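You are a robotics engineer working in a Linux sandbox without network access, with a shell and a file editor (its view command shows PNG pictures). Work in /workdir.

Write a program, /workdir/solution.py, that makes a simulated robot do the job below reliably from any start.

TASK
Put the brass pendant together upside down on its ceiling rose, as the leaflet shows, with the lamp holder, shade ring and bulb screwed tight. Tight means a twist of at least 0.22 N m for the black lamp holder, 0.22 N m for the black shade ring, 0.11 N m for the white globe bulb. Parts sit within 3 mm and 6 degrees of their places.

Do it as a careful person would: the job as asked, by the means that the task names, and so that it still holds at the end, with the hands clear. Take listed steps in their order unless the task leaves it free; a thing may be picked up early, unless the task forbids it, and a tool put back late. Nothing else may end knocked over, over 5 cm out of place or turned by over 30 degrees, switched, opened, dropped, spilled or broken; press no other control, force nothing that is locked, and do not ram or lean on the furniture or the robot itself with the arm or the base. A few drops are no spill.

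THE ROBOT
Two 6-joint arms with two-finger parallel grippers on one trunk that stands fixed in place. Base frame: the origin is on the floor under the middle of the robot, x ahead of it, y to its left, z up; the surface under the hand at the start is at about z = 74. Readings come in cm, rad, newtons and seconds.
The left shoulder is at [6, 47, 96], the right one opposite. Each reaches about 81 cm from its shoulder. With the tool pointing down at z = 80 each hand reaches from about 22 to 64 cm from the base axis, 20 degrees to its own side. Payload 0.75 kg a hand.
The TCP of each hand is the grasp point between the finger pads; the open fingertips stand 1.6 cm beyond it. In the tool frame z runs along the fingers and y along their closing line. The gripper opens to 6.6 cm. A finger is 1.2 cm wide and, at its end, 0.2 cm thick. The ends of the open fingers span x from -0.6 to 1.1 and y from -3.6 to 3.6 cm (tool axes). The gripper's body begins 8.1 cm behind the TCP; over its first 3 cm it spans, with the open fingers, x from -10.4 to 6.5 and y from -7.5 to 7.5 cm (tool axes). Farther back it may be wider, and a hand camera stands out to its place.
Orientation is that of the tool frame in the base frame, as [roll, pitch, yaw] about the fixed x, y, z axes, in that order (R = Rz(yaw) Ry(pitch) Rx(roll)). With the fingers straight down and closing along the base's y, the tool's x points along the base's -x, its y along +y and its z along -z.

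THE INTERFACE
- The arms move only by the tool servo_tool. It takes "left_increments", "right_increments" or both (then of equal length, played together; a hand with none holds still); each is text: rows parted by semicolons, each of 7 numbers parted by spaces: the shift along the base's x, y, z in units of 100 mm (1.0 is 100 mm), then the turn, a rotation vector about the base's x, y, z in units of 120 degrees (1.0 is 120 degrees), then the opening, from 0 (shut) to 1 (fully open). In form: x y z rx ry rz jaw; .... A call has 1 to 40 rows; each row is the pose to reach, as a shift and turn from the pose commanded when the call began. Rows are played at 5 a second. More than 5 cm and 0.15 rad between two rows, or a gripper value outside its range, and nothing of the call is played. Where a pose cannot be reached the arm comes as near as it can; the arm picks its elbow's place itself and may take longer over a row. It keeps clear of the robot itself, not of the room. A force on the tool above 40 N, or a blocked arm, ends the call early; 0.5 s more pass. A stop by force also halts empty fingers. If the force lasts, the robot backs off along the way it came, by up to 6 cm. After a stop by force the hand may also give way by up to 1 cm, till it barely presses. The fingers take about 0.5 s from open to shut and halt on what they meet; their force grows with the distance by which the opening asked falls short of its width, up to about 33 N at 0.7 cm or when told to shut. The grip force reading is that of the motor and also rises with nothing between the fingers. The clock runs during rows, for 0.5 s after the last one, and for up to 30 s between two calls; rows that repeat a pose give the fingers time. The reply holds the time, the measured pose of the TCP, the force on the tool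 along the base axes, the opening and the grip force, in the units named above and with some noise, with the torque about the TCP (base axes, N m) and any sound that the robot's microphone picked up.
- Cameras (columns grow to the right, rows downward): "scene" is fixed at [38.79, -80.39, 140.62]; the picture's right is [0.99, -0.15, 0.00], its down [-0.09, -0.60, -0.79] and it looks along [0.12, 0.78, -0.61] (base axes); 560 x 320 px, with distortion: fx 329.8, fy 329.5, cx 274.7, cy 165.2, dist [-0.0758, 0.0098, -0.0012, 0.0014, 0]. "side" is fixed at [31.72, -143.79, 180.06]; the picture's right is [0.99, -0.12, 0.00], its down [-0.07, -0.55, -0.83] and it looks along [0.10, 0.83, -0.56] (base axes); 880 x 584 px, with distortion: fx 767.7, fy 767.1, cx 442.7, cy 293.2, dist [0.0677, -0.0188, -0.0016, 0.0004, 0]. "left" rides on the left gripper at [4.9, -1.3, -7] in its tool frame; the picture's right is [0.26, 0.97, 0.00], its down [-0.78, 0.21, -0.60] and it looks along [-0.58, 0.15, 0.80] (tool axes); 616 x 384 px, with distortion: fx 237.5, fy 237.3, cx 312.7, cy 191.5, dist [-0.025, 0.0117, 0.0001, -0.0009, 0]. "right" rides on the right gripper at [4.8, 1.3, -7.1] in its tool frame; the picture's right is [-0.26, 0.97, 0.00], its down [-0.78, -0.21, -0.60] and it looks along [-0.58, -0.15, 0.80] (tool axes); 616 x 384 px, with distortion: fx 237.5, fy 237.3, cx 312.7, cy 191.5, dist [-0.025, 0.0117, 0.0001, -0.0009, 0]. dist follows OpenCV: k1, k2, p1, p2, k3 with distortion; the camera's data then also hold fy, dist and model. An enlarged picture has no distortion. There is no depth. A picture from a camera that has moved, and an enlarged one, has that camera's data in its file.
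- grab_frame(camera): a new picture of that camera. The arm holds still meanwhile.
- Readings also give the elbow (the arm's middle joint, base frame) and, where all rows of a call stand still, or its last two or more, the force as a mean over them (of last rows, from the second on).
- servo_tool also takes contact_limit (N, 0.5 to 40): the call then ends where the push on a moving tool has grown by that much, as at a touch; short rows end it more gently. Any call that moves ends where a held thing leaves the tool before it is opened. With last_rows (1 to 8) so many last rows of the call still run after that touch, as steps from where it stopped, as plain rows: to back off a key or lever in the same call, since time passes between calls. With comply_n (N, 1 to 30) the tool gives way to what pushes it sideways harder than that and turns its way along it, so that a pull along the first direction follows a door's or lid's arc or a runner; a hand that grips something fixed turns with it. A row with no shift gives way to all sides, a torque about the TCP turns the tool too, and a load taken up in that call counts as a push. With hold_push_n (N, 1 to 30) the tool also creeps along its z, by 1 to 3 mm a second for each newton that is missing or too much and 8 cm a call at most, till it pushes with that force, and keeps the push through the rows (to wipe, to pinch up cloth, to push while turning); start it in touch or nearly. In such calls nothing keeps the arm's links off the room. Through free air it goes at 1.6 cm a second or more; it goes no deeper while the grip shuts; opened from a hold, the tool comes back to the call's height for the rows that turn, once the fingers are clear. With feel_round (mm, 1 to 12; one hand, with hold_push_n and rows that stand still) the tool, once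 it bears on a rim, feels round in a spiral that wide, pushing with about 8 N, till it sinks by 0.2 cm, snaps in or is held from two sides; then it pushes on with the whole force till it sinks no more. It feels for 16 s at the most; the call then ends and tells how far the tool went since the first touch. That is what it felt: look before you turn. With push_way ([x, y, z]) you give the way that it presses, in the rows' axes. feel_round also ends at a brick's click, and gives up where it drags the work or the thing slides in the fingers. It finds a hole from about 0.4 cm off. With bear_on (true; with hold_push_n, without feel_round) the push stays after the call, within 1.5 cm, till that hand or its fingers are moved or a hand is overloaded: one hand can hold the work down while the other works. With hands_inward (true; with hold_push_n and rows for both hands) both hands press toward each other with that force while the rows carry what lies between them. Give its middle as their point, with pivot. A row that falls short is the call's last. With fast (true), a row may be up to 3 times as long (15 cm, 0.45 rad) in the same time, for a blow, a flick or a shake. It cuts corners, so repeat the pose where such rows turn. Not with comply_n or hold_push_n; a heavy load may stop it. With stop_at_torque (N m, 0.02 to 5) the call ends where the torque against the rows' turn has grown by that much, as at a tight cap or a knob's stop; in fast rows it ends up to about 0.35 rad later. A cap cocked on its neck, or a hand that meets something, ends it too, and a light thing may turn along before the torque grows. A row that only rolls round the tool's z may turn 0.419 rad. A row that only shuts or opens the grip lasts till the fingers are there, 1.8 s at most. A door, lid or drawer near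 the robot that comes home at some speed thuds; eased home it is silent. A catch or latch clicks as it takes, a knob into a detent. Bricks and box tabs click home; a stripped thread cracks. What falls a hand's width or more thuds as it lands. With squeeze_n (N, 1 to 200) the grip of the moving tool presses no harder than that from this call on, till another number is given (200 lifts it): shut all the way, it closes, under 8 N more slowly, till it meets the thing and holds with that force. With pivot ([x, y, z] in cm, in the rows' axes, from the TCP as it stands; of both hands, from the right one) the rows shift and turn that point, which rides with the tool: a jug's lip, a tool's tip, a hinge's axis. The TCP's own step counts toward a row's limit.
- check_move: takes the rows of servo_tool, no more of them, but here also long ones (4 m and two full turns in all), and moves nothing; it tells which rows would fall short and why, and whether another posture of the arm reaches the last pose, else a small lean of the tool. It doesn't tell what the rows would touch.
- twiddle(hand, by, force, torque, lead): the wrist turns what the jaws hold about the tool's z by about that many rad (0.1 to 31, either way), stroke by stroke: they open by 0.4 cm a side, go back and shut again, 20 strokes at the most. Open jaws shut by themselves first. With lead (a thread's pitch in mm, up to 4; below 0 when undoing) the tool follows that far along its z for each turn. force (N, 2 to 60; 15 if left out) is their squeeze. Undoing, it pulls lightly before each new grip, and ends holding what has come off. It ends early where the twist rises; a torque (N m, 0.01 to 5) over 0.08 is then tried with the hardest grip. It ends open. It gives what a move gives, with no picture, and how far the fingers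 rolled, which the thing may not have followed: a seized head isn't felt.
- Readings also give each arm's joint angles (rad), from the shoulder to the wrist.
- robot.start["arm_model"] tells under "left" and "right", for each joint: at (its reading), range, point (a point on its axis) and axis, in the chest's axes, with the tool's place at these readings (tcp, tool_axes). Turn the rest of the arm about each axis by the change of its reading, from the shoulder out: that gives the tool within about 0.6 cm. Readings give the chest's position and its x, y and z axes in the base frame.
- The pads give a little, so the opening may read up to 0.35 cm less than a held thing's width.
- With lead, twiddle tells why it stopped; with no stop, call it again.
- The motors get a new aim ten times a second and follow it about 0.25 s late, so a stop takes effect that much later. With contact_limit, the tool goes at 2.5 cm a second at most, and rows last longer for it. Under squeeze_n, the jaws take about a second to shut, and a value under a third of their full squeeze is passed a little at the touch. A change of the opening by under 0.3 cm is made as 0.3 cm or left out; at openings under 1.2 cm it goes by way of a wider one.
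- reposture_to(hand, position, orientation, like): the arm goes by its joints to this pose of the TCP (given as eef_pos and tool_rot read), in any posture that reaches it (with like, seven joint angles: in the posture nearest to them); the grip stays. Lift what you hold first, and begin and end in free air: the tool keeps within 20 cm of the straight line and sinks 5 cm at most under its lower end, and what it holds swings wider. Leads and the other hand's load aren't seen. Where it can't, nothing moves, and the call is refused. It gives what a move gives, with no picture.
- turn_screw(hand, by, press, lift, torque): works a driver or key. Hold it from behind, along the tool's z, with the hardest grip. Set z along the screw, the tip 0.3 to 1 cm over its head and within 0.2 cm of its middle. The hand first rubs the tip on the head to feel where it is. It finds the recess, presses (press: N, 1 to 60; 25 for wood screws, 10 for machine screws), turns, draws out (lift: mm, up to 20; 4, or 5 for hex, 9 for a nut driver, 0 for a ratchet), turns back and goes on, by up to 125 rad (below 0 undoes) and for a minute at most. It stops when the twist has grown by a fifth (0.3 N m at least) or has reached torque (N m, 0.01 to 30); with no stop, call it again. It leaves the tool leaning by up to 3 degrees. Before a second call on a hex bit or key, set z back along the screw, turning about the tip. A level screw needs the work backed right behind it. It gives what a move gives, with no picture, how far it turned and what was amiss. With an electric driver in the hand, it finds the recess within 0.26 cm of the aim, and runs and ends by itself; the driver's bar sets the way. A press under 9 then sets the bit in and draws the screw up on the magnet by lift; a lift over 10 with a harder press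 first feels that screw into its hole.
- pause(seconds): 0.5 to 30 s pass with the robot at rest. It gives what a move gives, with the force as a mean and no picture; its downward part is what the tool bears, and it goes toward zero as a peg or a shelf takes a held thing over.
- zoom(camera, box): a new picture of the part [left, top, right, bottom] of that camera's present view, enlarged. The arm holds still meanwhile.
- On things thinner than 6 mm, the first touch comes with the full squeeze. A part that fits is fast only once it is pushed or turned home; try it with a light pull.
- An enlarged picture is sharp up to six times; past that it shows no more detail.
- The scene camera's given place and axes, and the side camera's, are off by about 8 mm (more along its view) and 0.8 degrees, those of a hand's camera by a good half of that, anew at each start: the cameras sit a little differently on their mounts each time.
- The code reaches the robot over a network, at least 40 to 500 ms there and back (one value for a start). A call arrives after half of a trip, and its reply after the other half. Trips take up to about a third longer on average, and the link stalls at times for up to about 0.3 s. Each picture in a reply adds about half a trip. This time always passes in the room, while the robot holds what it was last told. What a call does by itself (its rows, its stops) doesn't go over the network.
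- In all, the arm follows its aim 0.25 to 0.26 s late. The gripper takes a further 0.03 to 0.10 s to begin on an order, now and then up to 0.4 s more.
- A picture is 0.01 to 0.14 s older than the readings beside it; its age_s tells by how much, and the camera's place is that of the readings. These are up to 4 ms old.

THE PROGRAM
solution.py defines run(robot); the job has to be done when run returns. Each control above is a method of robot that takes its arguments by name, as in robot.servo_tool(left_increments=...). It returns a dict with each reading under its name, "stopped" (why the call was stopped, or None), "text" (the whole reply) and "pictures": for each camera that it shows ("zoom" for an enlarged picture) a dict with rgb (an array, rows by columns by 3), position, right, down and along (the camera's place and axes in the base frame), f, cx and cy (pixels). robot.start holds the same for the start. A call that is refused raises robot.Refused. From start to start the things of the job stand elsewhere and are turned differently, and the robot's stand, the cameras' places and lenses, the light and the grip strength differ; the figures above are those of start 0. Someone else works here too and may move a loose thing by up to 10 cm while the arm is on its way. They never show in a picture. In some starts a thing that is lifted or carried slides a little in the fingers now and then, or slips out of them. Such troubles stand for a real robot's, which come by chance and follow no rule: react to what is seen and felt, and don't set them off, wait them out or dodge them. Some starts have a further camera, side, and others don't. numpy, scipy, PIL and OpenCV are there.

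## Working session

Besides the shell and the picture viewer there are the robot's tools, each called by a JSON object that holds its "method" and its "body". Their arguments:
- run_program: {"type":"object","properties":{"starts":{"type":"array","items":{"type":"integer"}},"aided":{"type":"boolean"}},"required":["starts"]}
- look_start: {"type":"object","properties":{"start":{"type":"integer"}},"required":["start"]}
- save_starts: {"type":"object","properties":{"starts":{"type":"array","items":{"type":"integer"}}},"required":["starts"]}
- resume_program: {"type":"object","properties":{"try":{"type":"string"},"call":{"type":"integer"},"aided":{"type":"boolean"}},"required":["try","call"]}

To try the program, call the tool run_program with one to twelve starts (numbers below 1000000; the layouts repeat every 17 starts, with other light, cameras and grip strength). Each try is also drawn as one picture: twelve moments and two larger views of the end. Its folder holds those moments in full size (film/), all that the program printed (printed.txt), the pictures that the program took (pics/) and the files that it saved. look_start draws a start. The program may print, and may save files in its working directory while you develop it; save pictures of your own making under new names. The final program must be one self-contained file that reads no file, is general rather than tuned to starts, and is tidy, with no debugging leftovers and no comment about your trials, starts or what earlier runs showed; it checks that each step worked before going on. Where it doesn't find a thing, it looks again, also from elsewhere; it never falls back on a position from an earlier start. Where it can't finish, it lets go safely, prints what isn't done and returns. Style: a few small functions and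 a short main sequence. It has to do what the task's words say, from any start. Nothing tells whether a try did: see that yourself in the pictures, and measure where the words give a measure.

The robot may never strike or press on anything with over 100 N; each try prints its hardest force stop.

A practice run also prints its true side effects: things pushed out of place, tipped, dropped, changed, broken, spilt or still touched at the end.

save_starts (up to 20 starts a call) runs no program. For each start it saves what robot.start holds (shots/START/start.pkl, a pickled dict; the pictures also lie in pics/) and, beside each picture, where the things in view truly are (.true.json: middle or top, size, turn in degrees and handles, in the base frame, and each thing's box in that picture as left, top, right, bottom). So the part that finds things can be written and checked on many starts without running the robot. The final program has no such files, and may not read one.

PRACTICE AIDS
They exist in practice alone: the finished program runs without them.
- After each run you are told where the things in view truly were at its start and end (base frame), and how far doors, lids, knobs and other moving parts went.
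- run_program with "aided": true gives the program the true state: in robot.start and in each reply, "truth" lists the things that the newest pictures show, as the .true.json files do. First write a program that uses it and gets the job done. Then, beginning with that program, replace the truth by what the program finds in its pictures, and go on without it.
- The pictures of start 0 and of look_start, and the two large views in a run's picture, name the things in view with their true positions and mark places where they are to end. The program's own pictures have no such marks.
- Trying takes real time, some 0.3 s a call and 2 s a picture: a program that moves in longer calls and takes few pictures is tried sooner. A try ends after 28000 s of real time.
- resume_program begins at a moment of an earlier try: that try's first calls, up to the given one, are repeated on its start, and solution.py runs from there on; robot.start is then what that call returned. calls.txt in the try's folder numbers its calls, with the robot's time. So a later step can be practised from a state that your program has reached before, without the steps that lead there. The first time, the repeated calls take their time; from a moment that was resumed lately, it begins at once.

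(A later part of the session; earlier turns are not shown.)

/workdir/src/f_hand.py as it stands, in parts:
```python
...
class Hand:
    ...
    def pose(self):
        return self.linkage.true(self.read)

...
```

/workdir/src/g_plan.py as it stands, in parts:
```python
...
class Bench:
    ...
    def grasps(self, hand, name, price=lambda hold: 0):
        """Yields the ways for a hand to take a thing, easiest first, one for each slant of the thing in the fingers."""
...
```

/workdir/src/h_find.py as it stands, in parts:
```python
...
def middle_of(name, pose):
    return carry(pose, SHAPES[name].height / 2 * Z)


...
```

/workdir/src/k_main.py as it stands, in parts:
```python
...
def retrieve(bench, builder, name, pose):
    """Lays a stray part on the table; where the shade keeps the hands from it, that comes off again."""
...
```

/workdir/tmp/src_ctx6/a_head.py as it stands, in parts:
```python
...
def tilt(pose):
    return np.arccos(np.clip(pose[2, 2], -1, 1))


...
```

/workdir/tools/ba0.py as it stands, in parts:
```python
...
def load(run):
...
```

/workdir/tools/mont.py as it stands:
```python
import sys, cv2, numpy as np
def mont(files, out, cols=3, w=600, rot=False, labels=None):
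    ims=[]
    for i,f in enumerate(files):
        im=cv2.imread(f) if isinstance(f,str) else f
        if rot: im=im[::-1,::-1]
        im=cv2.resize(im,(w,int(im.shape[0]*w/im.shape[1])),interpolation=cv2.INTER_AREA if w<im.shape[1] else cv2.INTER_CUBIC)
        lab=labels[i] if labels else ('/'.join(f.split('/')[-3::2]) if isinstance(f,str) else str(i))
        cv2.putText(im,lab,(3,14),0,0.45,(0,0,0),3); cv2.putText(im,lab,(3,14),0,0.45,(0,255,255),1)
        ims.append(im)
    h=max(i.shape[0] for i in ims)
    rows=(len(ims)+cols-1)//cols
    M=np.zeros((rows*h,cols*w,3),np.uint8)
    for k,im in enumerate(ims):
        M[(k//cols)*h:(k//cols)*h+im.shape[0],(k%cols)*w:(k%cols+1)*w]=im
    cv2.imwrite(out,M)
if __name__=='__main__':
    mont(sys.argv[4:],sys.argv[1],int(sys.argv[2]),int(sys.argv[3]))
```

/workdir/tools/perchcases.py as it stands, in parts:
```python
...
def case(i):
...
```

```bash
cd /workdir && cat src/i_handle.py src/k_main.py src/dev.py exp/base.py tools/build.sh
```

```text
# ---------------------------------------------------------------- taking things and putting them down

HOME = (29, 42, 104, 0, 0)
ON_TABLE = leeway([0.4, 0.4, 0.1], [1e-4, 1e-4, 0.06])
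DETOUR = 25  # the effort reckoned for a part that has to be moved once more
SURE = 0.45  # share of a shape's edges that a picture has to bear out
SWAY = {"shade": 0.08, "bulb": 0.14}  # the parts that the pads do not hold square, and how far they may swing


def pose_for(hand, x, y, z, yaw, lean):
    """A pose given for the left hand, mirrored for the right."""
    return frame((x, y * hand.sign, z), tool_axes(np.radians(yaw) * hand.sign, np.radians(lean)))


def park(bench, hand):
    home = pose_for(hand, *HOME)
    if length(gap(hand.pose, home)[:3]) > 5:
        across, down = bench.route(hand, home)
        hand.follow(across + down)


def travel(bench, hand, goal, opening=None):
    """Takes a hand to a pose, with the other out of the way; it sets its opening once it is over the goal."""
    for other in bench.hands:
        if other is not hand:
            park(bench, other)
    across, _ = bench.route(hand, goal)
    hand.follow(across)
    hand.jaw = opening or hand.jaw
    hand.follow(hand.line(hand.pose, goal) + [hand.linkage.read(goal)])


def look_at(hand, shape, pose, margin=1.2, low=0):
    return hand.close_up(carry(pose, drum(shape.radius + margin, low - margin / 2, shape.height + margin / 2)))


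def in_sight(bench, hand, ignoring):
    """The solids that may hide something from a hand's camera."""
    return bench.solids(ignoring + [hand.load]) + ([(SHAPES[hand.load], hand.pose @ hand.hold)] if hand.load else [])


def glance(bench, hand):
    """Makes sure that no bare wood shows where a thing near the hand should be."""
    shot = hand.shoot()
    for name in set(bench.things) & set(PARTS) - {hand.load, *bench.built}:
        core = carry(bench.things[name], SHAPES[name].core())
        if length(core.mean(0) - shot.eye) < 32 and hand.colour_share(shot, core, "wood", []) > 0.85:
            raise Trouble("the %s has been moved" % name)


def recognise(shot, name, guess, slack, covers=()):
    """The pose of a part that a picture has to show near a guess."""
    pose, sure = fit([shot], SHAPES[name], guess, slack, covers, thorough=True)
    if sure < SURE:
        raise Trouble("the %s is not where it should be" % name)
    check(name, pose)  #DEV
    return pose


def sight_thing(bench, hand, name):
    if name == "rose":
        return sight_stack(bench, hand)
    guess = bench.things[name]
    bench.things[name] = recognise(look_at(hand, SHAPES[name], guess), name, guess, ON_TABLE, in_sight(bench, hand, [name]))


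def sight_load(hand, covers=()):
    """Measures how the held part sits in the fingers."""
    name, tool = hand.load, hand.pose
    if not hand.grips(name):
        raise Trouble("the fingers do not hold the %s" % name)
    guess = tool @ hand.hold
    sway = SWAY.get(name, 0.04)
    slack = leeway([0.4, 0.15, 0.4], [sway, 0.14, sway], tool[:3, :3])
    slack[:3, 3:] = np.cross(slack[3:, 3:].T, guess[:3, 3] - carry(tool, Z)).T
    hand.hold = inverse(tool) @ recognise(look_at(hand, SHAPES[name], guess, 0.8), name, guess, slack, covers)
    note('  hold', hand.hold[:3, 3], np.degrees(np.arcsin(hand.hold[:2, 2])), hand.opening)  #DEV


def close_on(bench, hand, name, tool):
    """Goes over a thing, looks where it is now, and shuts the fingers on it."""
    note('TAKE', name, hand.side, tool[:3, 3], 'z', tool[:3, 2], 'x', tool[:3, 0])  #DEV
    travel(bench, hand, raised(tool, HOVER), ready_opening(name))
    before = bench.things[name]
    glance(bench, hand)
    sight_thing(bench, hand, name)
    hand.jaw = loose_opening(name)
    hand.lower(bench.things[name] @ inverse(before) @ tool)
    hand.set_jaw(0, squeeze_n=200)
    hand.load, hand.hold = name, inverse(hand.pose) @ bench.things[name]
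    hand.hold[1, 3] = (inverse(tool) @ before)[1, 3]  # the pads centre it


def take(bench, hand, name, tool):
    close_on(bench, hand, name, tool)
    hand.rise(3)
    sight_load(hand)


def let_go(bench, hand):
    name = hand.load
    bench.things[name] = hand.pose @ hand.hold
    hand.set_jaw(loose_opening(name))
    hand.load = None
    hand.rise()


def holding(hand, pose, like):
    """The tool's pose, turned as little as may be from another, that puts its load on the axis of a pose."""
    axes = swing(like[:3, :3] @ hand.hold[:3, 2], pose[:3, 2]) @ like[:3, :3]
    return frame(pose[:3, 3] - axes @ hand.hold[:3, 3], axes)


def set_down(bench, hand, pose):
    name = hand.load
    travel(bench, hand, raised(pose @ inverse(hand.hold), HOVER))
    glance(bench, hand)
    sight_load(hand)
    hand.lower(raised(holding(hand, pose, hand.pose), -0.08))
    let_go(bench, hand)
    bench.things[name] = frame(level(bench.things[name][:3, 3] - pose[:3, 3])) @ pose
    sight_thing(bench, hand, name)


def tilts(name, pose):
    """The tilts at which a part can be set down from a pose: one step nearer upright, and as it is."""
    leans = np.radians(LOOKS[name][1])
    return [lean for lean in leans if -0.8 < tilt(pose) - lean < 2] or leans[:1]


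def laid(name, pose, hold, lean):
    """How a part that was taken from a pose can be rested at a tilt on the level z = 0."""
    way = pose[:3, 2] if abs(pose[2, 2]) < 0.7 else -(pose @ inverse(hold))[:3, 2]
    rest = resting(SHAPES[name], lean, heading(way))
    return frame(rest[:3, 3], swing(pose[:3, 2], rest[:3, 2]) @ pose[:3, :3])


def good_spots(bench, hand, builder, name, size, taken):
    """Yields free places on the table, the handiest first, away from some poses that the rose is to take."""
    places, spare, room = bench.spots(name, size + 1)
    for pose in taken:
        spare = np.minimum(spare, SHAPES["rose"].distance(carry(inverse(pose), places)))
    stack = length(places - [bench.things["rose"], *taken][-1][:3, 3])
    costs = (np.maximum(builder.range(places) - 50, 0) ** 2 + 0.5 * np.maximum(hand.range(places) - 52, 0) ** 2
             + 20 * np.maximum(size + 4 - spare, 0) ** 2 + 3 * np.maximum(size + 17 - stack, 0) ** 2
             + 3 * np.maximum(28 - places[:, 0], 0) ** 2 + 2 * np.maximum(size + 6 - room, 0) ** 2
             + 0.2 * length(level(places - bench.things[name][:3, 3])))
    costs[spare < size + 1.5] = np.inf
    while costs.min(initial=np.inf) < np.inf:
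        place = places[costs.argmin()]
        costs[length(places - place) < 4] = np.inf
        yield place


def handy_place(bench, hand, builder, name, hold, lean, taken):
    """Where a hand can set a part down at a tilt so that the builder has it easy, after the effort of both."""
    was, shape = bench.things[name], SHAPES[name]
    rest = laid(name, was, hold, lean)
    size = length(level(carry(rest, drum(shape.radius, 0, shape.height)))).max()
    best = (np.inf, None)
    for rank, place in zip(range(10), good_spots(bench, hand, builder, name, size, taken)):
        options = [(0, frame(place, turn(yaw * Z)) @ rest @ inverse(hold)) for yaw in YAWS[::2]]
        ways = bench.easiest(hand, options, loose_opening(name), [name])
        for effort, tool in itertools.islice(ways, None if np.sin(lean) > 0.1 else 1):
            if effort < best[0]:
                bench.things[name] = tool @ hold
                prospect = min(bench.mounting_grasp(builder, name)[0], DETOUR * (1 + lean))
                best = cheapest([best, (effort + prospect, tool @ hold)])
        bench.things[name] = was
        if best[0] < 6 + 2 * rank:
            break
    note('  handy', hand.side, np.degrees(lean), best[0], None if best[1] is None else best[1][:3, 3])  #DEV
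    return best


def pass_on(bench, builder, name, lean, taken=(), limit=np.inf):
    """Moves a part, with whichever hand gets at it best, to rest at a tilt where the builder's effort is under a limit."""
    pose = bench.things[name]

    def price(hold):
        slant = np.pi - tilt(laid(name, pose, hold, lean) @ inverse(hold))
        return 4 * slant ** 2 if slant < 1.1 else np.inf

    options = [(*option, hand) for hand in bench.hands for option in itertools.islice(bench.grasps(hand, name, price), 5)]
    for _, tool, hand in sorted(options, key=lambda option: option[0]):
        effort, place = handy_place(bench, hand, builder, name, inverse(tool) @ pose, lean, taken)
        if effort < limit:
            take(bench, hand, name, tool)
            set_down(bench, hand, place)
            return True
    return False


# ---------------------------------------------------------------- the job

# Where the left hand looks from, mirrored for the right: x, y, z, and yaw and lean in degrees.
SURVEY = [(30, 10, 103, 0, 0), (44, 10, 96, -35, 20), (44, 16, 99, -110, 0), (36, 22, 101, -165, 0), (52, 28, 98, 0, 0),
          (52, 36, 98, 140, 0), (42, 40, 91, 70, 0), (50, 40, 91, 0, 30), (42, 44, 91, -100, 0), (36, 32, 94, -60, -20), HOME]
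ATTEMPTS = 12


def survey(bench, variant):
    """Pictures of the whole table from both hands; each variant takes them from somewhat other poses."""
    shots = []
    for hand, other in zip(bench.hands, bench.hands[::-1]):
        park(bench, other)
        for x, y, z, yaw, lean in SURVEY:
            pose = pose_for(hand, x, y + 2 * variant, max(z, bench.ceiling() + 5), yaw * (1 - 0.15 * variant), lean)
            path = hand.arc(hand.pose, pose)
            hand.follow(path + path[-1:] * 2)
            shots.append(hand.shoot())
        hand.wood = np.median([wood_tone(shot) for shot in shots[-len(SURVEY):]], 0)
    return shots


def look_round(bench, variant):
    """Finds everything anew; the first time it also learns where the hands truly are."""
    shots = bench.shots = survey(bench, variant)
    if bench.room is None:
        linkages = [hand.linkage for hand in bench.hands]
        calibrate(linkages, shots, 44)
        for hand in bench.hands:
            hand.sight_fingers()
        calibrate(linkages, shots, 6)
    before = bench.things
    bench.things = {"leaflet": before["leaflet"]} if bench.mapped else {}
    find_things(bench, shots)
    for name, pose in bench.things.items(): check(name, pose)  #DEV
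    if "rose" not in bench.things:
        bench.things = before
        raise Trouble("the rose does not show")


def look_for(bench, builder, name):
    """A part that is not on the table may have slid down the stem, or have fallen onto something."""
    bench.things[name] = bench.on_stem(bench.seat(name))
    over_stack(bench, builder, name)
    try:
        add_to_stack(bench, builder, name)
    except Trouble:
        del bench.things[name]
        retrieve(bench, builder, name, find_perched(bench, bench.shots + [builder.shoot()], name))


def retrieve(bench, builder, name, pose):
    """Lays a stray part on the table; where the shade keeps the hands from it, that comes off again."""
    if name == "ring" and length(gap(pose, bench.on_stem(PARTS[name].seat))[:3]) < 0.5:
        pose = pose @ frame(SHAPES[name].height * Z, turn(np.pi * X))  # only upside down does it slide past its thread
    bench.things[name] = pose
    check(name, pose)  #DEV
    while not pass_on(bench, builder, name, tilts(name, pose)[-1]):
        covered = bench.built[-1:] in (["shade"], ["washer"]) and pose[2, 3] < TABLE + PARTS["boss"].seat
        if not covered or not pass_on(bench, builder, bench.built.pop(), 0):
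            raise Trouble("no hand gets at the %s" % name)


def free_hands(bench):
    """Puts back what a hand still holds, and parks both."""
    for hand in bench.hands:
        if hand.load in ORDER and hand.opening > EMPTY:
            tool = bench.things[hand.load] @ inverse(hand.hold)
            travel(bench, hand, raised(tool, HOVER))
            hand.lower(tool, margin=np.inf)
            let_go(bench, hand)
        elif hand.jaw == 0:
            hand.load = None
            hand.set_jaw(hand.opening + 1.6)
            hand.rise()
    for hand in bench.hands:
        park(bench, hand)
        hand.set_jaw(FULL_OPEN)


def build(bench):
    builder = min(bench.hands, key=lambda hand: hand.range(bench.things.get("shade", bench.things["rose"])[:3, 3]))
    draw_rose_near(bench, builder)
    while bench.unfinished():
        name = bench.unfinished()[0]
        save(bench)  #DEV
        if name not in bench.things:
            look_for(bench, builder, name)
        elif name not in bench.built:
            slip_on(bench, fetch(bench, builder, name))
        else:
            straddle(bench, builder, name)
            run_down(bench, builder, name)
            tighten(bench, builder, name)


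def attempt(robot, step, bench, *arguments):
    """Tells whether a step worked, and prints why not."""
    try:
        step(bench, *arguments)
    except (Trouble, robot.Refused) as trouble:
        print("Setback:", trouble)
        note('TROUBLE', trouble); DEV['troubles'].append(str(trouble)); save(bench)  #DEV
        return False
    return True


def report(bench):
    undone = ["the %s is not %s" % (name, "tight" if name in bench.built else "on") for name in bench.unfinished()]
    print("Not done: " + ", ".join(undone) if undone else "The pendant is built and screwed tight.")


def run(robot):
    readings = dict(robot.start)
    bench = Bench([Hand(robot, side, readings) for side in ("left", "right")])
    if adopt(bench) and [attempt(robot, build, bench), attempt(robot, free_hands, bench)][0]: return  #DEV
    for count in range(ATTEMPTS):
        done = attempt(robot, look_round, bench, count % 3) and attempt(robot, build, bench)
        free = any(attempt(robot, free_hands, bench) for _ in range(3))
        if done or not free:
            break
        if len(DEV['troubles']) > 2 and len(set(DEV['troubles'][-3:])) == 1: break  #DEV
    report(bench)
# ================= DEV ONLY
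import pickle, time
np.set_printoptions(suppress=True, linewidth=200, precision=2)
DEV = dict(calls=0, truth={}, fits=[], v=1, t=0, shots=[], log=open("log.txt", "w"))
SHORT = {"rose": "rose", "collar": "collar", "sleeve": "sleeve", "boss": "boss", "dome": "shade", "washer": "washer", "holder": "holder", "shade ring": "ring", "globe": "bulb", "block": "block", "leaflet": "leaflet"}
def note(*a, v=1):
    a = [round(float(x), 3) if isinstance(x, (float, np.floating)) else x for x in a]
    print("[%d %.0fs]" % (DEV["calls"], DEV["t"]), *a, file=DEV["log"], flush=True)
    if v < 1: print("[%d %.0fs]" % (DEV["calls"], DEV["t"]), *a)
def take_truth(r):
    for t in r.get("truth") or []:
        for k, n in SHORT.items():
            if k in t["name"]: DEV["truth"][n] = t
def tr(*names):
    return " | ".join("%s %s yaw %s tilt %s" % (n, DEV["truth"][n]["centre"], DEV["truth"][n]["yaw"], DEV["truth"][n]["tilt"]) for n in names if n in DEV["truth"])
class Spy:
    def __init__(s, robot):
        s.r, s.start, s.Refused = robot, robot.start, robot.Refused
        take_truth(robot.start)
    def __getattr__(s, name):
        def call(**kw):
            r = getattr(s.r, name)(**kw)
            DEV["calls"] += 1; DEV["t"] = r.get("t", DEV["t"]); take_truth(r)
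            side = kw.get("hand") or ("left" if "left_increments" in kw else "right")
            extra = [l for l in r["text"].split("\n") if not l.startswith(("t:", "left_", "right_", "chest", "left joints", "right joints", "taken", "stopped")) and "it has an f" not in l]
            opts = {k: v for k, v in kw.items() if "increments" not in k}
            if name not in ("zoom", "grab_frame") and (extra or r["stopped"] or opts):
                note("  >", name, side, opts, "STOP:" + str(r["stopped"]) if r["stopped"] else "", extra or "", r.get(side + "_eef_pos"), "F", r.get(side + "_ft_force"), "M", r.get(side + "_moment"), "open", r.get(side + "_opening"), r.get(side + "_grasp_force"))
            return r
        return call
_fit = fit
def draw(shot, items):
    im = (255 * (shot.rgb[..., ::-1] / 255) ** 0.7).astype(np.uint8).copy()
    for shape, pose, col in items:
        P = carry(pose, shape.edges(carry(inverse(pose), shot.pose[:3, 3]))[0])
        for (u, v), ok in zip(shot.project(P), shot.shows(P)):
            if abs(u) < 5000 and abs(v) < 5000: cv2.circle(im, (int(round(u * 16)), int(round(v * 16))), 20, col if ok else (255, 0, 0), -1, cv2.LINE_AA, 4)
    return im
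def fit(shots, shape, guess, slack, covers=(), thorough=False):
    pose, q = _fit(shots, shape, guess, slack, covers, thorough)
    if not shots[0].distortion.any():
        name = next((n for n, s in SHAPES.items() if s is shape), "x")
        f = "fit_%04d_%s_%d.jpg" % (DEV["calls"], name, len(DEV["fits"]))
        im = draw(shots[0], [(shape, pose, (0, 255, 0))]); cv2.putText(im, "%.2f" % q, (5, 378), 0, 0.8, (0, 0, 255), 2)
        cv2.imwrite(f, im)
        DEV["fits"].append(dict(file=f, guess=guess, pose=pose, q=q, slack=slack, name=name, covers=[(next((n for n, s in SHAPES.items() if s is c), "x"), p) for c, p in covers],
                                shots=[dict(pose=s.pose, tool=getattr(s, "tool", None), opening=s.opening, f=s.focal[0], c=s.centre, sum=float(s.rgb.astype(float).sum())) for s in shots]))
    return pose, q
def dev_end(**more):
    pickle.dump(dict(fits=DEV["fits"], truth=DEV["truth"], **more), open("dev.pkl", "wb"))
CANDS = []; DEV.update(troubles=[], saves={})
def check(name, pose):
    t = DEV["truth"].get(name)
    c = carry(pose, SHAPES[name].height / 2 * Z)
    if t: note("    vs truth", name, c - t["centre"], "tilt %.1f/%s" % (np.degrees(tilt(pose)), t["tilt"]))
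    else: note("    at", name, c, "tilt %.1f" % np.degrees(tilt(pose)))
def side(pose, half=9):
    robot = DEV["robot"]; cam = DEV["cam"]
    if not cam or not globals().get("SIDE"): return
    s = Shot(dict(cam[1], rgb=np.zeros(cam[2], np.uint8))); uv = s.project(pose[:3, 3] - 2 * Z + drum(half, -half * .5, half * .5))
    lo, hi = np.clip(uv.min(0), 0, s.size - 30), np.clip(uv.max(0), 30, s.size)
    r = robot.zoom(camera=cam[0], box=[int(v) for v in (*lo, *hi)])
    cv2.imwrite("side_%04d.jpg" % DEV["calls"], np.asarray(r["pictures"]["zoom"]["rgb"], np.uint8)[..., ::-1])
def save(bench):
    hs = bench.hands
    st = dict(flaws=[h.linkage.flaws for h in hs], links=[(h.linkage.shoulder, h.linkage.mount) for h in hs], cam=DEV["cam"],
              bench=copy.deepcopy({k: v for k, v in vars(bench).items() if k not in ("hands", "room", "shots")}),
              room=None if bench.room is None else (bench.room * 10).clip(0, 255).astype(np.uint8), hands=[(h.jaw, h.load, h.hold, h.wood) for h in hs])
    DEV["saves"][DEV["calls"]] = st
    note("SAVED")
    return st
def adopt(bench):
    DEV["bench"] = bench
    if "STATE" not in globals(): return False
    st = STATE
    for h, f, l, o in zip(bench.hands, st["flaws"], st["links"], st["hands"]):
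        h.linkage.flaws = f; h.linkage.shoulder, h.linkage.mount = l; h.jaw, h.load, h.hold, h.wood = o
    vars(bench).update(st["bench"]); bench.room = st["room"] / 10
    if "EXPERIMENT" in globals(): EXPERIMENT(bench)
    return not globals().get("RELOOK")
_run = run
def run(robot):
    robot = DEV["robot"] = Spy(robot)
    if "STATE" in globals():
        DEV["cam"], DEV["calls"] = STATE["cam"], STATE["call"]
        for s in ("left", "right"): robot.start["pictures"].update(robot.grab_frame(camera=s)["pictures"])
        if "left_eef_pos" not in robot.start: robot.start.update({k: v for k, v in robot.pause(seconds=0.5).items() if k != "pictures"})
    else:
        c = "side" if "side" in robot.start["pictures"] else "scene"; d = robot.start["pictures"][c]
        DEV["cam"] = (c, {k: v for k, v in d.items() if k != "rgb"}, np.shape(d["rgb"]))
    try: _run(robot)
    except BaseException:
        import traceback; note(traceback.format_exc()[-900:], v=0)
    dev_end(**save(DEV["bench"]), saves=DEV["saves"])
#!/bin/bash
# usage: build.sh [tail.py]   (no arg: final build, DEV lines stripped)
cd /workdir
if [ -z "$1" ]; then cat src/[a-z]_*.py | grep -v '#DEV' > solution.py; else cat src/[a-z]_*.py src/dev.py "$@" > solution.py; fi
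python3 -m py_compile solution.py && wc -l solution.py
```

```bash
cd /workdir && cat src/j_build.py
```

```text
# ---------------------------------------------------------------- building the pendant

STROKE = 5.0
WRIST_FRICTION = 0.06  # N m
RETRIES = (0, 0.2, -0.2, 0)  # shifts along the line of sight, in which the camera judges least well
WORK_RANGE = 52.0  # from the shoulder, within which the upright hand can screw on top of the stem


def rose_track(bench, builder):
    """The poses through which the rose is best drawn into the builder's range, and the parts that lie in its way."""
    rose = bench.things["rose"]
    places = bench.spots("rose", 8.5)[0]
    places = places[(abs(builder.range(places) - WORK_RANGE + 5) < 4) & (places[:, 0] > 31)]
    others = {name: carry(pose, drum(SHAPES[name].radius + 1.5, 0, SHAPES[name].height)) * [1, 1, 0] + TABLE * Z
              for name, pose in bench.things.items() if name not in ["rose", "leaflet"] + bench.built}
    options = []
    for place in places:
        way = level(place - rose[:3, 3])
        track = [frame(way * share) @ rose for share in np.linspace(0.25, 1, 4)]
        spare = {name: [SHAPES["rose"].distance(carry(inverse(pose), points)).min() for pose in [rose] + track]
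                 for name, points in others.items()}
        blockers = [name for name, gaps in spare.items() if min(gaps[1:]) < min(0.3, gaps[0] - 0.2)]
        crowding = sum(max(0, 2.5 - gaps[-1]) for gaps in spare.values())
        cost = sum({"block": np.inf, "shade": 60}.get(name, 20) for name in blockers) + length(way) + 1.5 * crowding
        options.append((cost + 0.7 * builder.range(place), track, blockers))
    cost, track, blockers = min(options, key=lambda option: option[0], default=(np.inf, None, None))
    if cost == np.inf:
        raise Trouble("there is no room for the rose within reach")
    note('  track', track[-1][:3, 3], blockers)  #DEV
    return track, blockers


def draw_rose_near(bench, builder):
    """Slides the rose by its stem to where the builder can work on it from above."""
    for _ in range(6):
        if builder.range(bench.things["rose"][:3, 3]) < WORK_RANGE + 1:
            return
        track, blockers = rose_track(bench, builder)
        if blockers:
            if not pass_on(bench, builder, blockers[0], tilts(blockers[0], bench.things[blockers[0]])[-1], track):
                raise Trouble("the %s lies in the way of the rose" % blockers[0])
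        else:
            slide_rose(bench, track[-1][:3, 3] - bench.things["rose"][:3, 3])
    raise Trouble("the rose does not come within reach")


def slide_rose(bench, way):
    """Pushes the stem with the flat of a finger; drawn along the pads it would slip out."""
    def price(hold):
        squareness = abs(hold[1, :3] @ (unit(way) @ bench.things["rose"][:3, :3]))
        return 200 * (1 - squareness) if squareness > 0.9 else np.inf

    ignoring = ["rose"] + bench.built
    options = [(effort + bench.effort(hand, frame(way * share) @ tool, loose_opening("rose"), ignoring) - 20 * share,
                hand, tool, share)
               for hand in bench.hands for effort, tool in itertools.islice(bench.grasps(hand, "rose", price), 4)
               for share in (1, 0.6, 0.3)]
    effort, hand, tool, share = min(options, key=lambda option: option[0], default=(np.inf, None, None, None))
    if effort == np.inf:
        raise Trouble("no hand gets at the rose")
    close_on(bench, hand, "rose", tool)
    start = hand.pose
    for most in (np.inf, 2, 2, 2):
        left = way * share - level(gap(start, hand.pose)[:3])
        if left @ unit(way) > 1 or most > 2:
            hand.go(frame(unit(left) * min(most, length(left))) @ hand.pose, 0.6)
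        note('  slid', left, hand.readings[hand.side + '_ft_force'], hand.opening, tr('rose'))  #DEV
    hand.slacken()
    hand.set_jaw(ready_opening("rose"))
    bench.move_rose(frame(level(gap(start, hand.pose)[:3])) @ bench.things["rose"])
    hand.load = None
    check("rose", bench.things["rose"])  #DEV
    hand.go(raised(hand.pose, 9))
    sight_stack(bench, hand, leeway([0.8, 0.8, 0.1], [1e-4, 1e-4, 0.15]))


def sight_stack(bench, hand, slack=ON_TABLE):
    """Looks where the rose stands with what is on it."""
    shape, guess = bench.stack(), raised(bench.things["rose"], TABLE - bench.things["rose"][2, 3])
    pose, sure = fit([look_at(hand, shape, guess, 5)], shape, guess, slack, in_sight(bench, hand, ["rose"] + bench.built))
    if sure < SURE - 0.1:
        raise Trouble("the rose is not where it was")
    bench.move_rose(pose)
    check("rose", pose)  #DEV


def sight_mouth(bench, hand):
    """Refines the rose's place by a close look at the end of the stem, or at the holder once that is on it."""
    shape, pose, low = STEM_END, bench.things["rose"], 11
    if "holder" in bench.built:
        shape, pose, low = SHAPES["holder"], bench.things["holder"], 3
    covers = in_sight(bench, hand, ["rose", "holder"])
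    found, sure = fit([look_at(hand, shape, pose, 1.6, low)], shape, pose, leeway([0.12, 0.12, 0.05], 1e-4), covers)
    if sure > 0.3:
        bench.move_rose(found @ inverse(pose) @ bench.things["rose"])
    check("rose", bench.things["rose"])  #DEV


def sight_seated(bench, hand, name):
    """Makes sure that a part sits squarely at its place on the stem; gives its pose."""
    shape, seat, covers = SHAPES[name], bench.on_stem(bench.seat(name)), in_sight(bench, hand, [name])
    shot = look_at(hand, shape, seat)
    pose, sure = fit([shot], shape, seat, leeway(0.2, 0.02), covers)
    coloured = hand.colour_share(shot, carry(pose, shape.core()), LOOKS[name][0], covers)
    note('  seated', name, sure, coloured, gap(seat, pose)[:3], np.degrees(tilt(pose))); check(name, pose)  #DEV
    if sure < SURE + 0.05 or coloured < 0.15 or abs(gap(seat, pose)[2]) > 0.45 or tilt(pose) > 0.15:
        raise Trouble("the %s does not sit on the stem" % name)
    return pose


def line_up(bench, hand):
    """Brings the held part over the stem, after a look past it; gives the tool's pose with the part at the mouth."""
    name = hand.load
    effort, tool = bench.mounting(hand, name, hand.hold)
    if effort == np.inf:
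        raise Trouble("the %s cannot go onto the stem as it is held" % name)
    mouth = carry(bench.on_stem(PARTS[name].mouth), drum(2.2 if "holder" in bench.built else 1.0, -0.6, 0.6))
    lookouts = [frame(shift) @ tool for shift in itertools.product(range(-7, 8), range(-7, 8), (2.5, 4))]
    lookout = cheapest((length(gap(tool, pose)) + hand.strain(raised(pose, -HOVER)) - 30 * share, pose)
                       for pose, share in zip(lookouts, hand.sees(mouth, lookouts)))[1]
    note('  lookout', gap(tool, lookout)[:3])  #DEV
    travel(bench, hand, raised(lookout, 1))
    hand.go(lookout)
    sight_load(hand)
    if name != "shade":
        sight_stack(bench, hand)
    sight_mouth(bench, hand)
    return holding(hand, bench.on_stem(PARTS[name].mouth), tool)


def find_way_in(bench, hand, tool):
    """Lowers the held part past the mouth, feeling round if it bears on the rim; tells whether it went in."""
    name = hand.load

    def entered():
        if name in SWAY:
            sight_load(hand, [(SHAPES["holder"], bench.things["holder"])])
        note('  depth', (hand.pose @ hand.hold)[:3, 3] - bench.on_stem(PARTS[name].mouth)[:3, 3], hand.readings[hand.side + '_ft_force'], tr(name, 'rose'))  #DEV
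        part = hand.pose @ hand.hold
        return gap(part, bench.on_stem(PARTS[name].mouth))[2] > 0.42 and (name != "bulb" or tilt(part) < 0.08)

    hand.go(raised(tool, 2.4))
    hand.lower(raised(tool, -0.75), 0.25)
    if entered():
        return True
    hand.wiggle(hand.pose, 24, 0.5)
    if entered():
        return True
    if name not in ("shade", "bulb"):
        hand.play([STILL] * 3, hold_push_n=5, feel_round=4, push_way=[0, 0, -1])
        return entered()
    return False


def slip_on(bench, hand):
    """Puts the held part on the stem and lets go of it."""
    name = hand.load
    note('MOUNT', name)  #DEV
    for shift in RETRIES:
        tool = line_up(bench, hand)
        tool = frame(shift * unit(level(gap(tool @ hand.linkage.camera(), tool @ hand.hold)[:3]))) @ tool
        if find_way_in(bench, hand, tool):
            break
        hand.rise(2.5)
    else:
        raise Trouble("the %s does not go on" % name)
    seated = raised(tool, bench.seat(name) - PARTS[name].mouth + 0.1)
    for _ in range(2):
        if gap(seated, hand.pose)[2] > 0.3:
            hand.wiggle(seated, 8 + int(3 * gap(seated, hand.pose)[2]), 0.2)
    note('  down', gap(seated, hand.pose)[:3], hand.readings[hand.side + '_ft_force'], tr(name, 'rose'))  #DEV
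    let_go(bench, hand)
    side(tool)  #DEV
    add_to_stack(bench, hand, name)


def add_to_stack(bench, hand, name):
    bench.things[name] = sight_seated(bench, hand, name)
    bench.built.append(name)


def fetch(bench, builder, name):
    """Gets a part into the fingers, held so that it can go onto the stem; gives the hand that has it.

    A part that has fallen over is first stood up, and one that lies awkwardly is moved."""
    easy = 12 if name == "bulb" else 7
    for _ in range(6):
        effort, tool, hand = cheapest((*bench.mounting_grasp(hand, name), hand) for hand in bench.hands)
        note('FETCH', name, effort)  #DEV
        *nearer, same = tilts(name, bench.things[name])
        if nearer and pass_on(bench, builder, name, nearer[0]):
            continue
        if effort > easy and pass_on(bench, builder, name, same, limit=effort):
            easy = DETOUR
        elif tool is None:
            break
        else:
            take(bench, hand, name, tool)
            return hand
    raise Trouble("no hand gets at the %s" % name)


def over_stack(bench, hand, name):
    """Brings the open hand upright over a part's place on the stem."""
    top = max(bench.seat(name) + SHAPES[name].height, PARTS[name].mouth)
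    spot = bench.on_stem(top + 1 + TIP)[:3, 3]
    travel(bench, hand, frame(spot, tool_axes(heading(spot - hand.linkage.shoulder))), FULL_OPEN)


def screwing_spot(bench, hand, name):
    """Looks where a part is on its thread; gives the place of the TCP for turning it."""
    offset = gap(bench.on_stem(PARTS[name].seat), sight_seated(bench, hand, name))[:3]
    bench.proud[name] = np.clip(offset[2], 0, THREADS[name].run)
    bench.move_rose(frame(level(offset)) @ bench.things["rose"])
    return bench.on_stem(bench.seat(name) + PARTS[name].grip + TIP - PARTS[name].depth + 0.15)[:3, 3]


def straddle(bench, hand, name):
    """Sets the open, upright hand round a part on the stem."""
    over_stack(bench, hand, name)
    hand.lower(frame(screwing_spot(bench, hand, name), swing(hand.pose[:3, 2], -Z) @ hand.pose[:3, :3]))
    hand.slacken()


def regrip(bench, hand, name, roll, squeeze):
    """Winds the straddling hand to a roll of its wrist, and shuts it on the part."""
    hand.roll(roll - hand.wrist_roll, 0.4)
    spot = screwing_spot(bench, hand, name)
    for _ in range(10):
        if length((spot - hand.pose[:3, 3]) * (1, 1, 0.6)) < 0.15:
            break
        hand.nudge(spot - hand.pose[:3, 3], np.cross(Z, hand.pose[:3, 2]))
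    hand.slacken()
    note('  regrip', hand.pose[:3, 3] - spot, np.degrees(hand.pose[:2, 2]), _)  #DEV
    hand.set_jaw(0, squeeze_n=squeeze)
    if not hand.grips(name):
        raise Trouble("the fingers miss the %s" % name)


def run_down(bench, hand, name):
    """Turns a part in light strokes till it meets its seat; where it binds too early, it is backed off."""
    thread = THREADS[name]
    for _ in range(10):
        regrip(bench, hand, name, -STROKE / 2, 185 * thread.twist / PARTS[name].width)
        binds = hand.roll(STROKE, 0.25, stop_at_torque=0.1) and hand.grips(name)
        bench.turned[name] += hand.wrist_roll + STROKE / 2
        early = bench.turned[name] < np.pi * thread.run / thread.pitch
        note('  stroke', bench.turned[name], hand.twist, hand.pose[:3, 3], tr(name, 'rose'))  #DEV
        hand.slacken()
        if binds and early:
            hand.roll(-STROKE / 2 - 0.4 - hand.wrist_roll, 0.25)
        hand.set_jaw(FULL_OPEN)
        if binds and not early:
            return
        bench.proud[name] = max(0, bench.proud[name] - thread.pitch / 2)
    raise Trouble("the %s does not run down its thread" % name)


def tighten(bench, hand, name):
    """Twists a part in small steps, bearing on it so that the rose stays put, till the wrist feels it safely tight."""
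    twist, felt, most = THREADS[name].twist, [0, 0], 0
    regrip(bench, hand, name, 0, 12 + 80 * twist)
    hand.lean_on(65 * twist)
    width = hand.opening
    while len(felt) < 26 and most < 1.65 * twist and hand.opening > width - 0.15:
        hand.roll(0.04, 0.03)
        felt.append(hand.twist - WRIST_FRICTION)
        most = max(most, np.mean(felt[-3:]))
    note('  tight', np.round(felt[2:], 2).tolist(), hand.pose[:3, 3], hand.readings[hand.side + '_ft_force'], tr(name, 'holder', 'rose')); side(hand.pose)  #DEV
    hand.slacken()
    hand.set_jaw(FULL_OPEN)
    hand.rise()
    if most < 1.35 * twist:
        raise Trouble("the %s does not come tight" % name)
    bench.proud[name] = 0
    sight_seated(bench, hand, name)
    bench.tight.append(name)
```

```bash
cd /workdir && cat tools/perchcases.py tools/perchtest.py tools/lib.py tools/plan2.sh tools/plantest.py tools/state.py; ls tmp/found*
```

```text
import sys; sys.path.insert(0,'/workdir/tools')
from lib import *
CASES=[('031_start64',1,'collar',(45.4,-12.6,76.6),0)]+[('031_start64',k,'sleeve',(31.5,-10.2,77.8),180) for k in(2,3,4)]+[
 ('031_start70',1,'collar',(49.2,-13.3,76.6),0),('031_start70',2,'sleeve',(49.8,-17,79.8),0),('031_start70',3,'sleeve',(49.8,-17,79.8),0),
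 ('031_start70',6,'shade',(62.8,-19.8,77.2),14),('031_start70',7,'washer',(46.4,-24,87.6),17),('031_start70',8,'washer',(46.4,-24,87.6),17),('031_start70',10,'ring',(50.2,-21.5,87.9),180)]+[
 ('033_start77',k,'bulb',(34.8,-13,89.6),128) for k in(2,3,4)]+[('033_start85',k,'washer',(45.3,-17.9,77.5),32) for k in(2,3,4)]
def case(i):
    run,k,name,c,t=CASES[i]; b=bench_at(run); D=f'/workdir/runs/{run}/pics/'
    fs=sorted(glob.glob(D+'*_left.png')+glob.glob(D+'*_right.png'),key=lambda f:int(os.path.basename(f).split('_')[0]))
    m=list(re.finditer('l{11}r{11}',''.join(f.split('_')[-1][0] for f in fs)))[k]
    S=[Shot(pic(f),b.hands['right' in f].linkage) for f in fs[m.start():m.end()+1]]
    b.built=ORDER[:ORDER.index(name)]; b.proud={n:0 if n in b.built else THREADS[n].run for n in THREADS}
    cache=f'/workdir/tmp/case{i}.pkl'
    if os.path.exists(cache): b.things=pickle.load(open(cache,'rb'))
    else: b.things={}; find_things(b,S[:-1]); pickle.dump(b.things,open(cache,'wb'))
    return b,S,name,np.array(c),t
if __name__=='__main__':
    ims=[]
    for i in range(len(CASES)):
        b,S,name,c,t=case(i); print(i,CASES[i][:3],set(SHAPES)-set(b.things),b.things['rose'][:3,3])
        if i in(1,5,7,11,14):
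            P=c+drum(2,-1,1); S.sort(key=lambda s:-s.shows(P,b.solids([name])).mean()**3/length(s.pose[:3,3]-c))
            row=[]
            for s in S[:6]:
                u=s.project(c); r=6*237/length(s.pose[:3,3]-c); row.append(cv2.resize(cv2.getRectSubPix((255*(s.rgb[...,::-1]/255)**.7).astype(np.uint8),(int(2*r),int(2*r)),tuple(map(float,u))),(200,200),interpolation=cv2.INTER_CUBIC))
            ims.append(np.hstack(row))
    cv2.imwrite('/workdir/tmp/m.png',np.vstack(ims))
import sys; sys.path.insert(0,'/workdir/tools')
from perchcases import *
import lib; lib.note=lambda *a,**k:None
for i in eval(sys.argv[1]):
    b,S,name,c,t=case(i); sh=SHAPES[name]; T=time.time()
    if i==13: b.things['leaflet']=pickle.load(open('/workdir/tmp/case12.pkl','rb'))['leaflet']
    try: P=find_perched(b,S,name); pickle.dump(P,open(f'/workdir/tmp/found{i}.pkl','wb'))
    except Trouble as e: print(e)
    R=[(q-.5*(b.clearance(carry(p,sh.core()))<=0).mean(),k,q,length(middle_of(name,p)-c),np.degrees(tilt(p))) for k,(p,q) in enumerate(CANDS[-1])]
    ok=lambda r:r[3]<.8 and min(abs(r[4]-t),abs(180-r[4]-t) if name in('ring','washer','sleeve') else 99)<8
    fm=lambda L:' '.join('%.2f(#%d q%.2f err%.2f tilt%d)'%r for r in L)
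    print(i,name,t,'%ds'%(time.time()-T),[r[1] for r in R if ok(r)][:4],'TRUE',fm(sorted(r for r in R if ok(r))[-1:]),'FALSE',fm(sorted(r for r in R if not ok(r))[-2:]),flush=True)
import sys,time,pickle,glob,json,os; sys.path.insert(0,'/workdir/tools')
from mont import mont
for _f in sorted(glob.glob('/workdir/src/[a-y]_*.py')): exec(compile(open(_f).read(),_f,'exec'))
note=lambda *a,**k: print(*a)
np.set_printoptions(suppress=True,linewidth=200,precision=2)
def draw(shot,items,im=None,scale=1):
    if im is None: im=cv2.resize((255*(shot.rgb[...,::-1]/255)**0.7).astype(np.uint8),None,fx=scale,fy=scale,interpolation=cv2.INTER_CUBIC)
    for shape,pose,col in items:
        P=carry(pose,shape.edges(carry(inverse(pose),shot.pose[:3,3]))[0])
        for (u,v),ok in zip((shot.project(P)+.5)*scale-.5,shot.shows(P)):
            if abs(u)<5000 and abs(v)<5000: cv2.circle(im,(int(round(u*16)),int(round(v*16))),18,col if ok else (255,0,0),-1,cv2.LINE_AA,4)
    return im
def pic(f):
    d=json.load(open(f[:-4]+'.json')); d['rgb']=cv2.imread(f)[...,::-1]; return d
def linkages(n):
    st=pickle.load(open(f'/workdir/shots/{n}/start.pkl','rb'))
    return {s:Linkage(np.add(st['arm_model'][s]['point'][1],st['chest position']),inverse(read_pose(st,s))@camera_frame(st['pictures'][s])) for s in('left','right')}
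def survey(run,n=None):
    d=pickle.load(open(f'/workdir/runs/{run}/dev.pkl','rb')); 
    if 'links' in d:
        K={s:Linkage(*l) for s,l in zip(('left','right'),d['links'])}
    else: K=linkages(int(run.split('start')[1]))
    for k,f in zip(K.values(),d['flaws']): k.flaws=f
    fs=sorted(glob.glob(f'/workdir/runs/{run}/pics/*_left.png')+glob.glob(f'/workdir/runs/{run}/pics/*_right.png'),key=lambda f:int(os.path.basename(f).split('_')[0]))[:n]
    S=[Shot(pic(f),K[f.split('_')[-1][:-4]]) for f in fs]
    for s,f in zip(S,fs): s.file=f
    return d,K,S
def runname(n): return os.path.basename(glob.glob(f'/workdir/runs/01[67]_start{n}')[0])
def true_poses(T):
    W={}
    for n,t in T.items():
        R=turn(np.radians(t["yaw"])*Z); W[n]=frame([*t["centre"][:2],TABLE],R)
        if n=="leaflet":
            R=turn(np.radians(t["yaw"]+90)*Z); W[n]=frame(W[n][:3,3]-9.65*R[:,0],R)
    return W
import re
def fits(run,name=None):
    """the recorded zoom fits of a run, each with its Shot and (if logged) true centre"""
    D=f'/workdir/runs/{run}'; d=pickle.load(open(D+'/dev.pkl','rb'))
    K=[Linkage(*l) for l in d['links']]
    for k,f in zip(K,d['flaws']): k.flaws=f
    idx={}
    for j in glob.glob(D+'/pics/*zoom*.json'):
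        m=json.load(open(j)); idx.setdefault((round(m['f'],1),round(m['cx'],1),round(m['cy'],1)),[]).append(j[:-5]+'.png')
    log=open(D+'/log.txt').read().split('\n')
    for F in d['fits']:
        if name and F['name'] not in name.split(): continue
        s=F['shots'][0]; c=[f for f in idx.get((round(s['f'],1),round(s['c'][0],1),round(s['c'][1],1)),[]) if abs(cv2.imread(f).astype(float).sum()-s['sum'])<1]
        if not c: continue
        p=pic(c[0]); F['shot']=min((Shot(p,k,s['opening']) for k in K),key=lambda S:abs(S.pose-s['pose']).sum())
        F['call']=int(F['file'].split('_')[1]); L=[l for l in log if l.startswith('[%d '%F['call'])]
        F['kind']='hold' if any(' hold [' in l for l in L) else 'seated' if any(' seated ' in l for l in L) else 'table'
        e=[l for l in L if 'vs truth' in l]; F['true']=None
        if e and F['name'] in SHAPES and F['name'] in e[0]: F['true']=middle_of(F['name'],F['pose'])-np.array(re.findall(r'\[([^\[\]]*)\]',e[0])[1].split(),float)
        F['cov']=[(SHAPES[n],q) for n,q in F['covers'] if n in SHAPES]
        yield F
def bench_at(run,call=None):
    d=pickle.load(open(f'/workdir/runs/{run}/dev.pkl','rb')); s=d['saves'][call] if call else d
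    st=pickle.load(open('/workdir/shots/0/start.pkl','rb'))
    class R: start=st
    b=Bench([Hand(R,k,dict(st)) for k in('left','right')])
    for h,f,l,o in zip(b.hands,s['flaws'],s['links'],s['hands']): h.linkage.flaws=f; h.linkage.shoulder,h.linkage.mount=l; h.jaw,h.load,h.hold,h.wood=o
    vars(b).update(s['bench']); b.room=s['room']/10
    return b
def surveys(run):
    """the 22-picture surveys of a run"""
    d,K,S=survey(run); k=''.join(s.file.split('_')[-1][0] for s in S)
    return d,[S[m.start():m.end()] for m in re.finditer('l{11}r{11}',k)]
def topview(shots,h,cell=.25):
    g=plane(cell,TABLE+h); acc=0; W=0
    for s in shots:
        r=g-np.float32(s.pose[:3,3]); w=((r[...,2]/length(r)**2)**2*s.shows(g))[...,None]; acc=acc+w*sample(s.rgb,s.project(g)); W=W+w
    return (acc/(W+1e-12))[::-1,::-1,::-1].astype(np.uint8).copy()
CANDS=[]
#!/bin/bash
cd /workdir; OMP_NUM_THREADS=1 python3 tools/plantest.py "range(9)" > tmp/p1.txt 2>&1 & OMP_NUM_THREADS=1 python3 tools/plantest.py "range(9,17)" > tmp/p2.txt 2>&1; wait; cat tmp/p1.txt tmp/p2.txt | sed 's/  */ /g' | cut -c1-200
# dry-run of the planner on the found layouts, with a fake robot that goes where it is told
import sys,os,json,glob,pickle,time
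os.chdir('/workdir/tmp')
exec(open('/workdir/solution.py').read())
V=len(sys.argv)>2
def note(*a,v=1):
    if V and v<2 or str(a[0]).strip() in('track',) and a[2] or (str(a[0]).strip()=='route' and max(a[1])<1.5): print('     ',*a)
check=side=save=glance=look_at=lambda *a:None
def fit(shots,shape,guess,*a,**k): return guess,1.0
Hand.colour_share=lambda *a:1
class Fake:
    def __init__(s,st): s.start=st; s.r={k:v for k,v in st.items()}
    def servo_tool(s,**k):
        sd='left' if 'left_increments' in k else 'right'
        rows=np.array([[float(x) for x in r.split()] for r in k[sd+'_increments'].split(';')])
        P=[nudged(read_pose(s.r,sd),np.r_[v[:3]*10,v[3:6]*np.radians(120)]) for v in np.vstack([np.zeros(7),rows])]
        for a,b in zip(P,P[1:]):
            g=gap(a,b); assert length(g[:3])<5 and length(g[3:])<.15 and len(rows)<=40,g
        p=P[-1]; s.r[sd+'_eef_pos']=p[:3,3]; s.r[sd+'_tool_rot']=Rotation.from_matrix(p[:3,:3]).as_euler('xyz')
        s.r[sd+'_opening']=rows[-1,6]*6.6 or s.w; return s.r
_co=close_on
def close_on(bench,hand,name,tool):
    hand.robot.w=PARTS[name].width; print(' %s:%s%d'%(name[:4],hand.side[0].upper(),round(-np.degrees(np.arcsin(tool[2,0])))),end='',flush=True); _co(bench,hand,name,tool)
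straddle=over_stack; run_down=Hand.slacken=lambda *a:None
def tighten(b,h,n): b.tight.append(n)
def case(n):
    st=pickle.load(open(f'/workdir/shots/{n%17}/start.pkl','rb'))
    robot=Fake(st); rd=dict(st); bench=Bench([Hand(robot,s,rd) for s in('left','right')])
    bench.things,bench.room=pickle.load(open(f'found{17+n%17}.pkl','rb')); return bench
if __name__=='__main__':
  for n in eval(sys.argv[1]):
    bench=case(n); t=time.time(); print(n,sorted(set(SHAPES)-set(bench.things)) or '',end='')
    try: build(bench)
    except Trouble as e: print(' TROUBLE',e,end='')
    print('  %.0fs'%(time.time()-t),flush=True)
import sys,pickle,zlib
d=pickle.load(open(f'/workdir/runs/{sys.argv[1]}/dev.pkl','rb'))['saves']
if len(sys.argv)<3: print({k:(v['bench']['built'][-1:],v['bench']['tight'][-1:],[h[1] for h in v['hands']]) for k,v in d.items()}); sys.exit()
s=d[int(sys.argv[2])]; s['call']=int(sys.argv[2])
open('/workdir/exp/state.py','w').write('import zlib\nSTATE = pickle.loads(zlib.decompress(%r))\n'%zlib.compress(pickle.dumps(s)))
tmp/found0.pkl
tmp/found1.pkl
tmp/found10.pkl
tmp/found11.pkl
tmp/found12.pkl
tmp/found13.pkl
tmp/found14.pkl
tmp/found15.pkl
tmp/found17.pkl
tmp/found18.pkl
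tmp/found19.pkl
tmp/found2.pkl
tmp/found20.pkl
tmp/found21.pkl
tmp/found22.pkl
tmp/found23.pkl
tmp/found24.pkl
tmp/found25.pkl
tmp/found26.pkl
tmp/found27.pkl
tmp/found28.pkl
tmp/found29.pkl
tmp/found3.pkl
tmp/found30.pkl
tmp/found31.pkl
tmp/found32.pkl
tmp/found33.pkl
tmp/found4.pkl
tmp/found5.pkl
tmp/found6.pkl
tmp/found7.pkl
tmp/found8.pkl
tmp/found9.pkl
```

```bash
cd /workdir && cat > tools/retrtest.py <<'E'
import sys; sys.path.insert(0,'/workdir/tools')
from perchcases import *
import lib
for i in eval(sys.argv[1]):
    b,S,name,c,t=case(i); pose=pickle.load(open(f'/workdir/tmp/found{i}.pkl','rb')); b.things[name]=pose
    print('case',i,name,middle_of(name,pose),'axis',pose[:3,2],'rose',b.things['rose'][:3,3],b.built[-1:])
    for h in b.hands:
        G=list(itertools.islice(b.grasps(h,name),4)); print('  ',h.side,[(round(e,1),tl[:3,2].round(2).tolist()) for e,tl in G])
    lib.take=lambda b,h,n,tool: (print('   take',n,h.side,tool[:3,3],tool[:3,2]),setattr(h,'load',n))
    def sd(b,h,p): print('   set',h.load,p[:3,3],np.degrees(tilt(p))); b.things[h.load]=p; h.load=None
    lib.set_down=sd
    T=time.time()
    try: retrieve(b,b.hands[1],name,pose)
    except Trouble as e: print('TROUBLE',e)
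    print('  %.0fs'%(time.time()-T))
E
grep -n "^check" tools/lib.py || echo "check=lambda *a:None" >> tools/lib.py; timeout 500 python3 tools/retrtest.py "[11,14]"
```

```text
case 11 bulb [ 34.85 -13.18  89.76] axis [ 0.33 -0.72 -0.61] rose [ 30.99 -11.75  74.  ] ['ring']
   left []
   right []
TROUBLE no hand gets at the bulb
  0s
case 14 washer [ 45.26 -17.73  77.52] axis [ 0.17 -0.48  0.86] rose [ 43.41 -12.34  74.  ] ['shade']
   left []
   right []
  handy right 0.0 1.2295091832499332 [ 50.8 -36.6  74. ]
   take shade right [ 46.94 -19.92  90.51] [-0.13  0.3  -0.95]
   set shade [ 50.8 -36.6  74. ] 8.537736462515939e-07
  handy right 0.0 0.14831933926507684 [ 36.4 -41.4  74. ]
   take washer right [ 45.55 -18.56  78.75] [-0.17  0.49 -0.86]
   set washer [ 36.4 -41.4  74. ] 0.0
  1s
```

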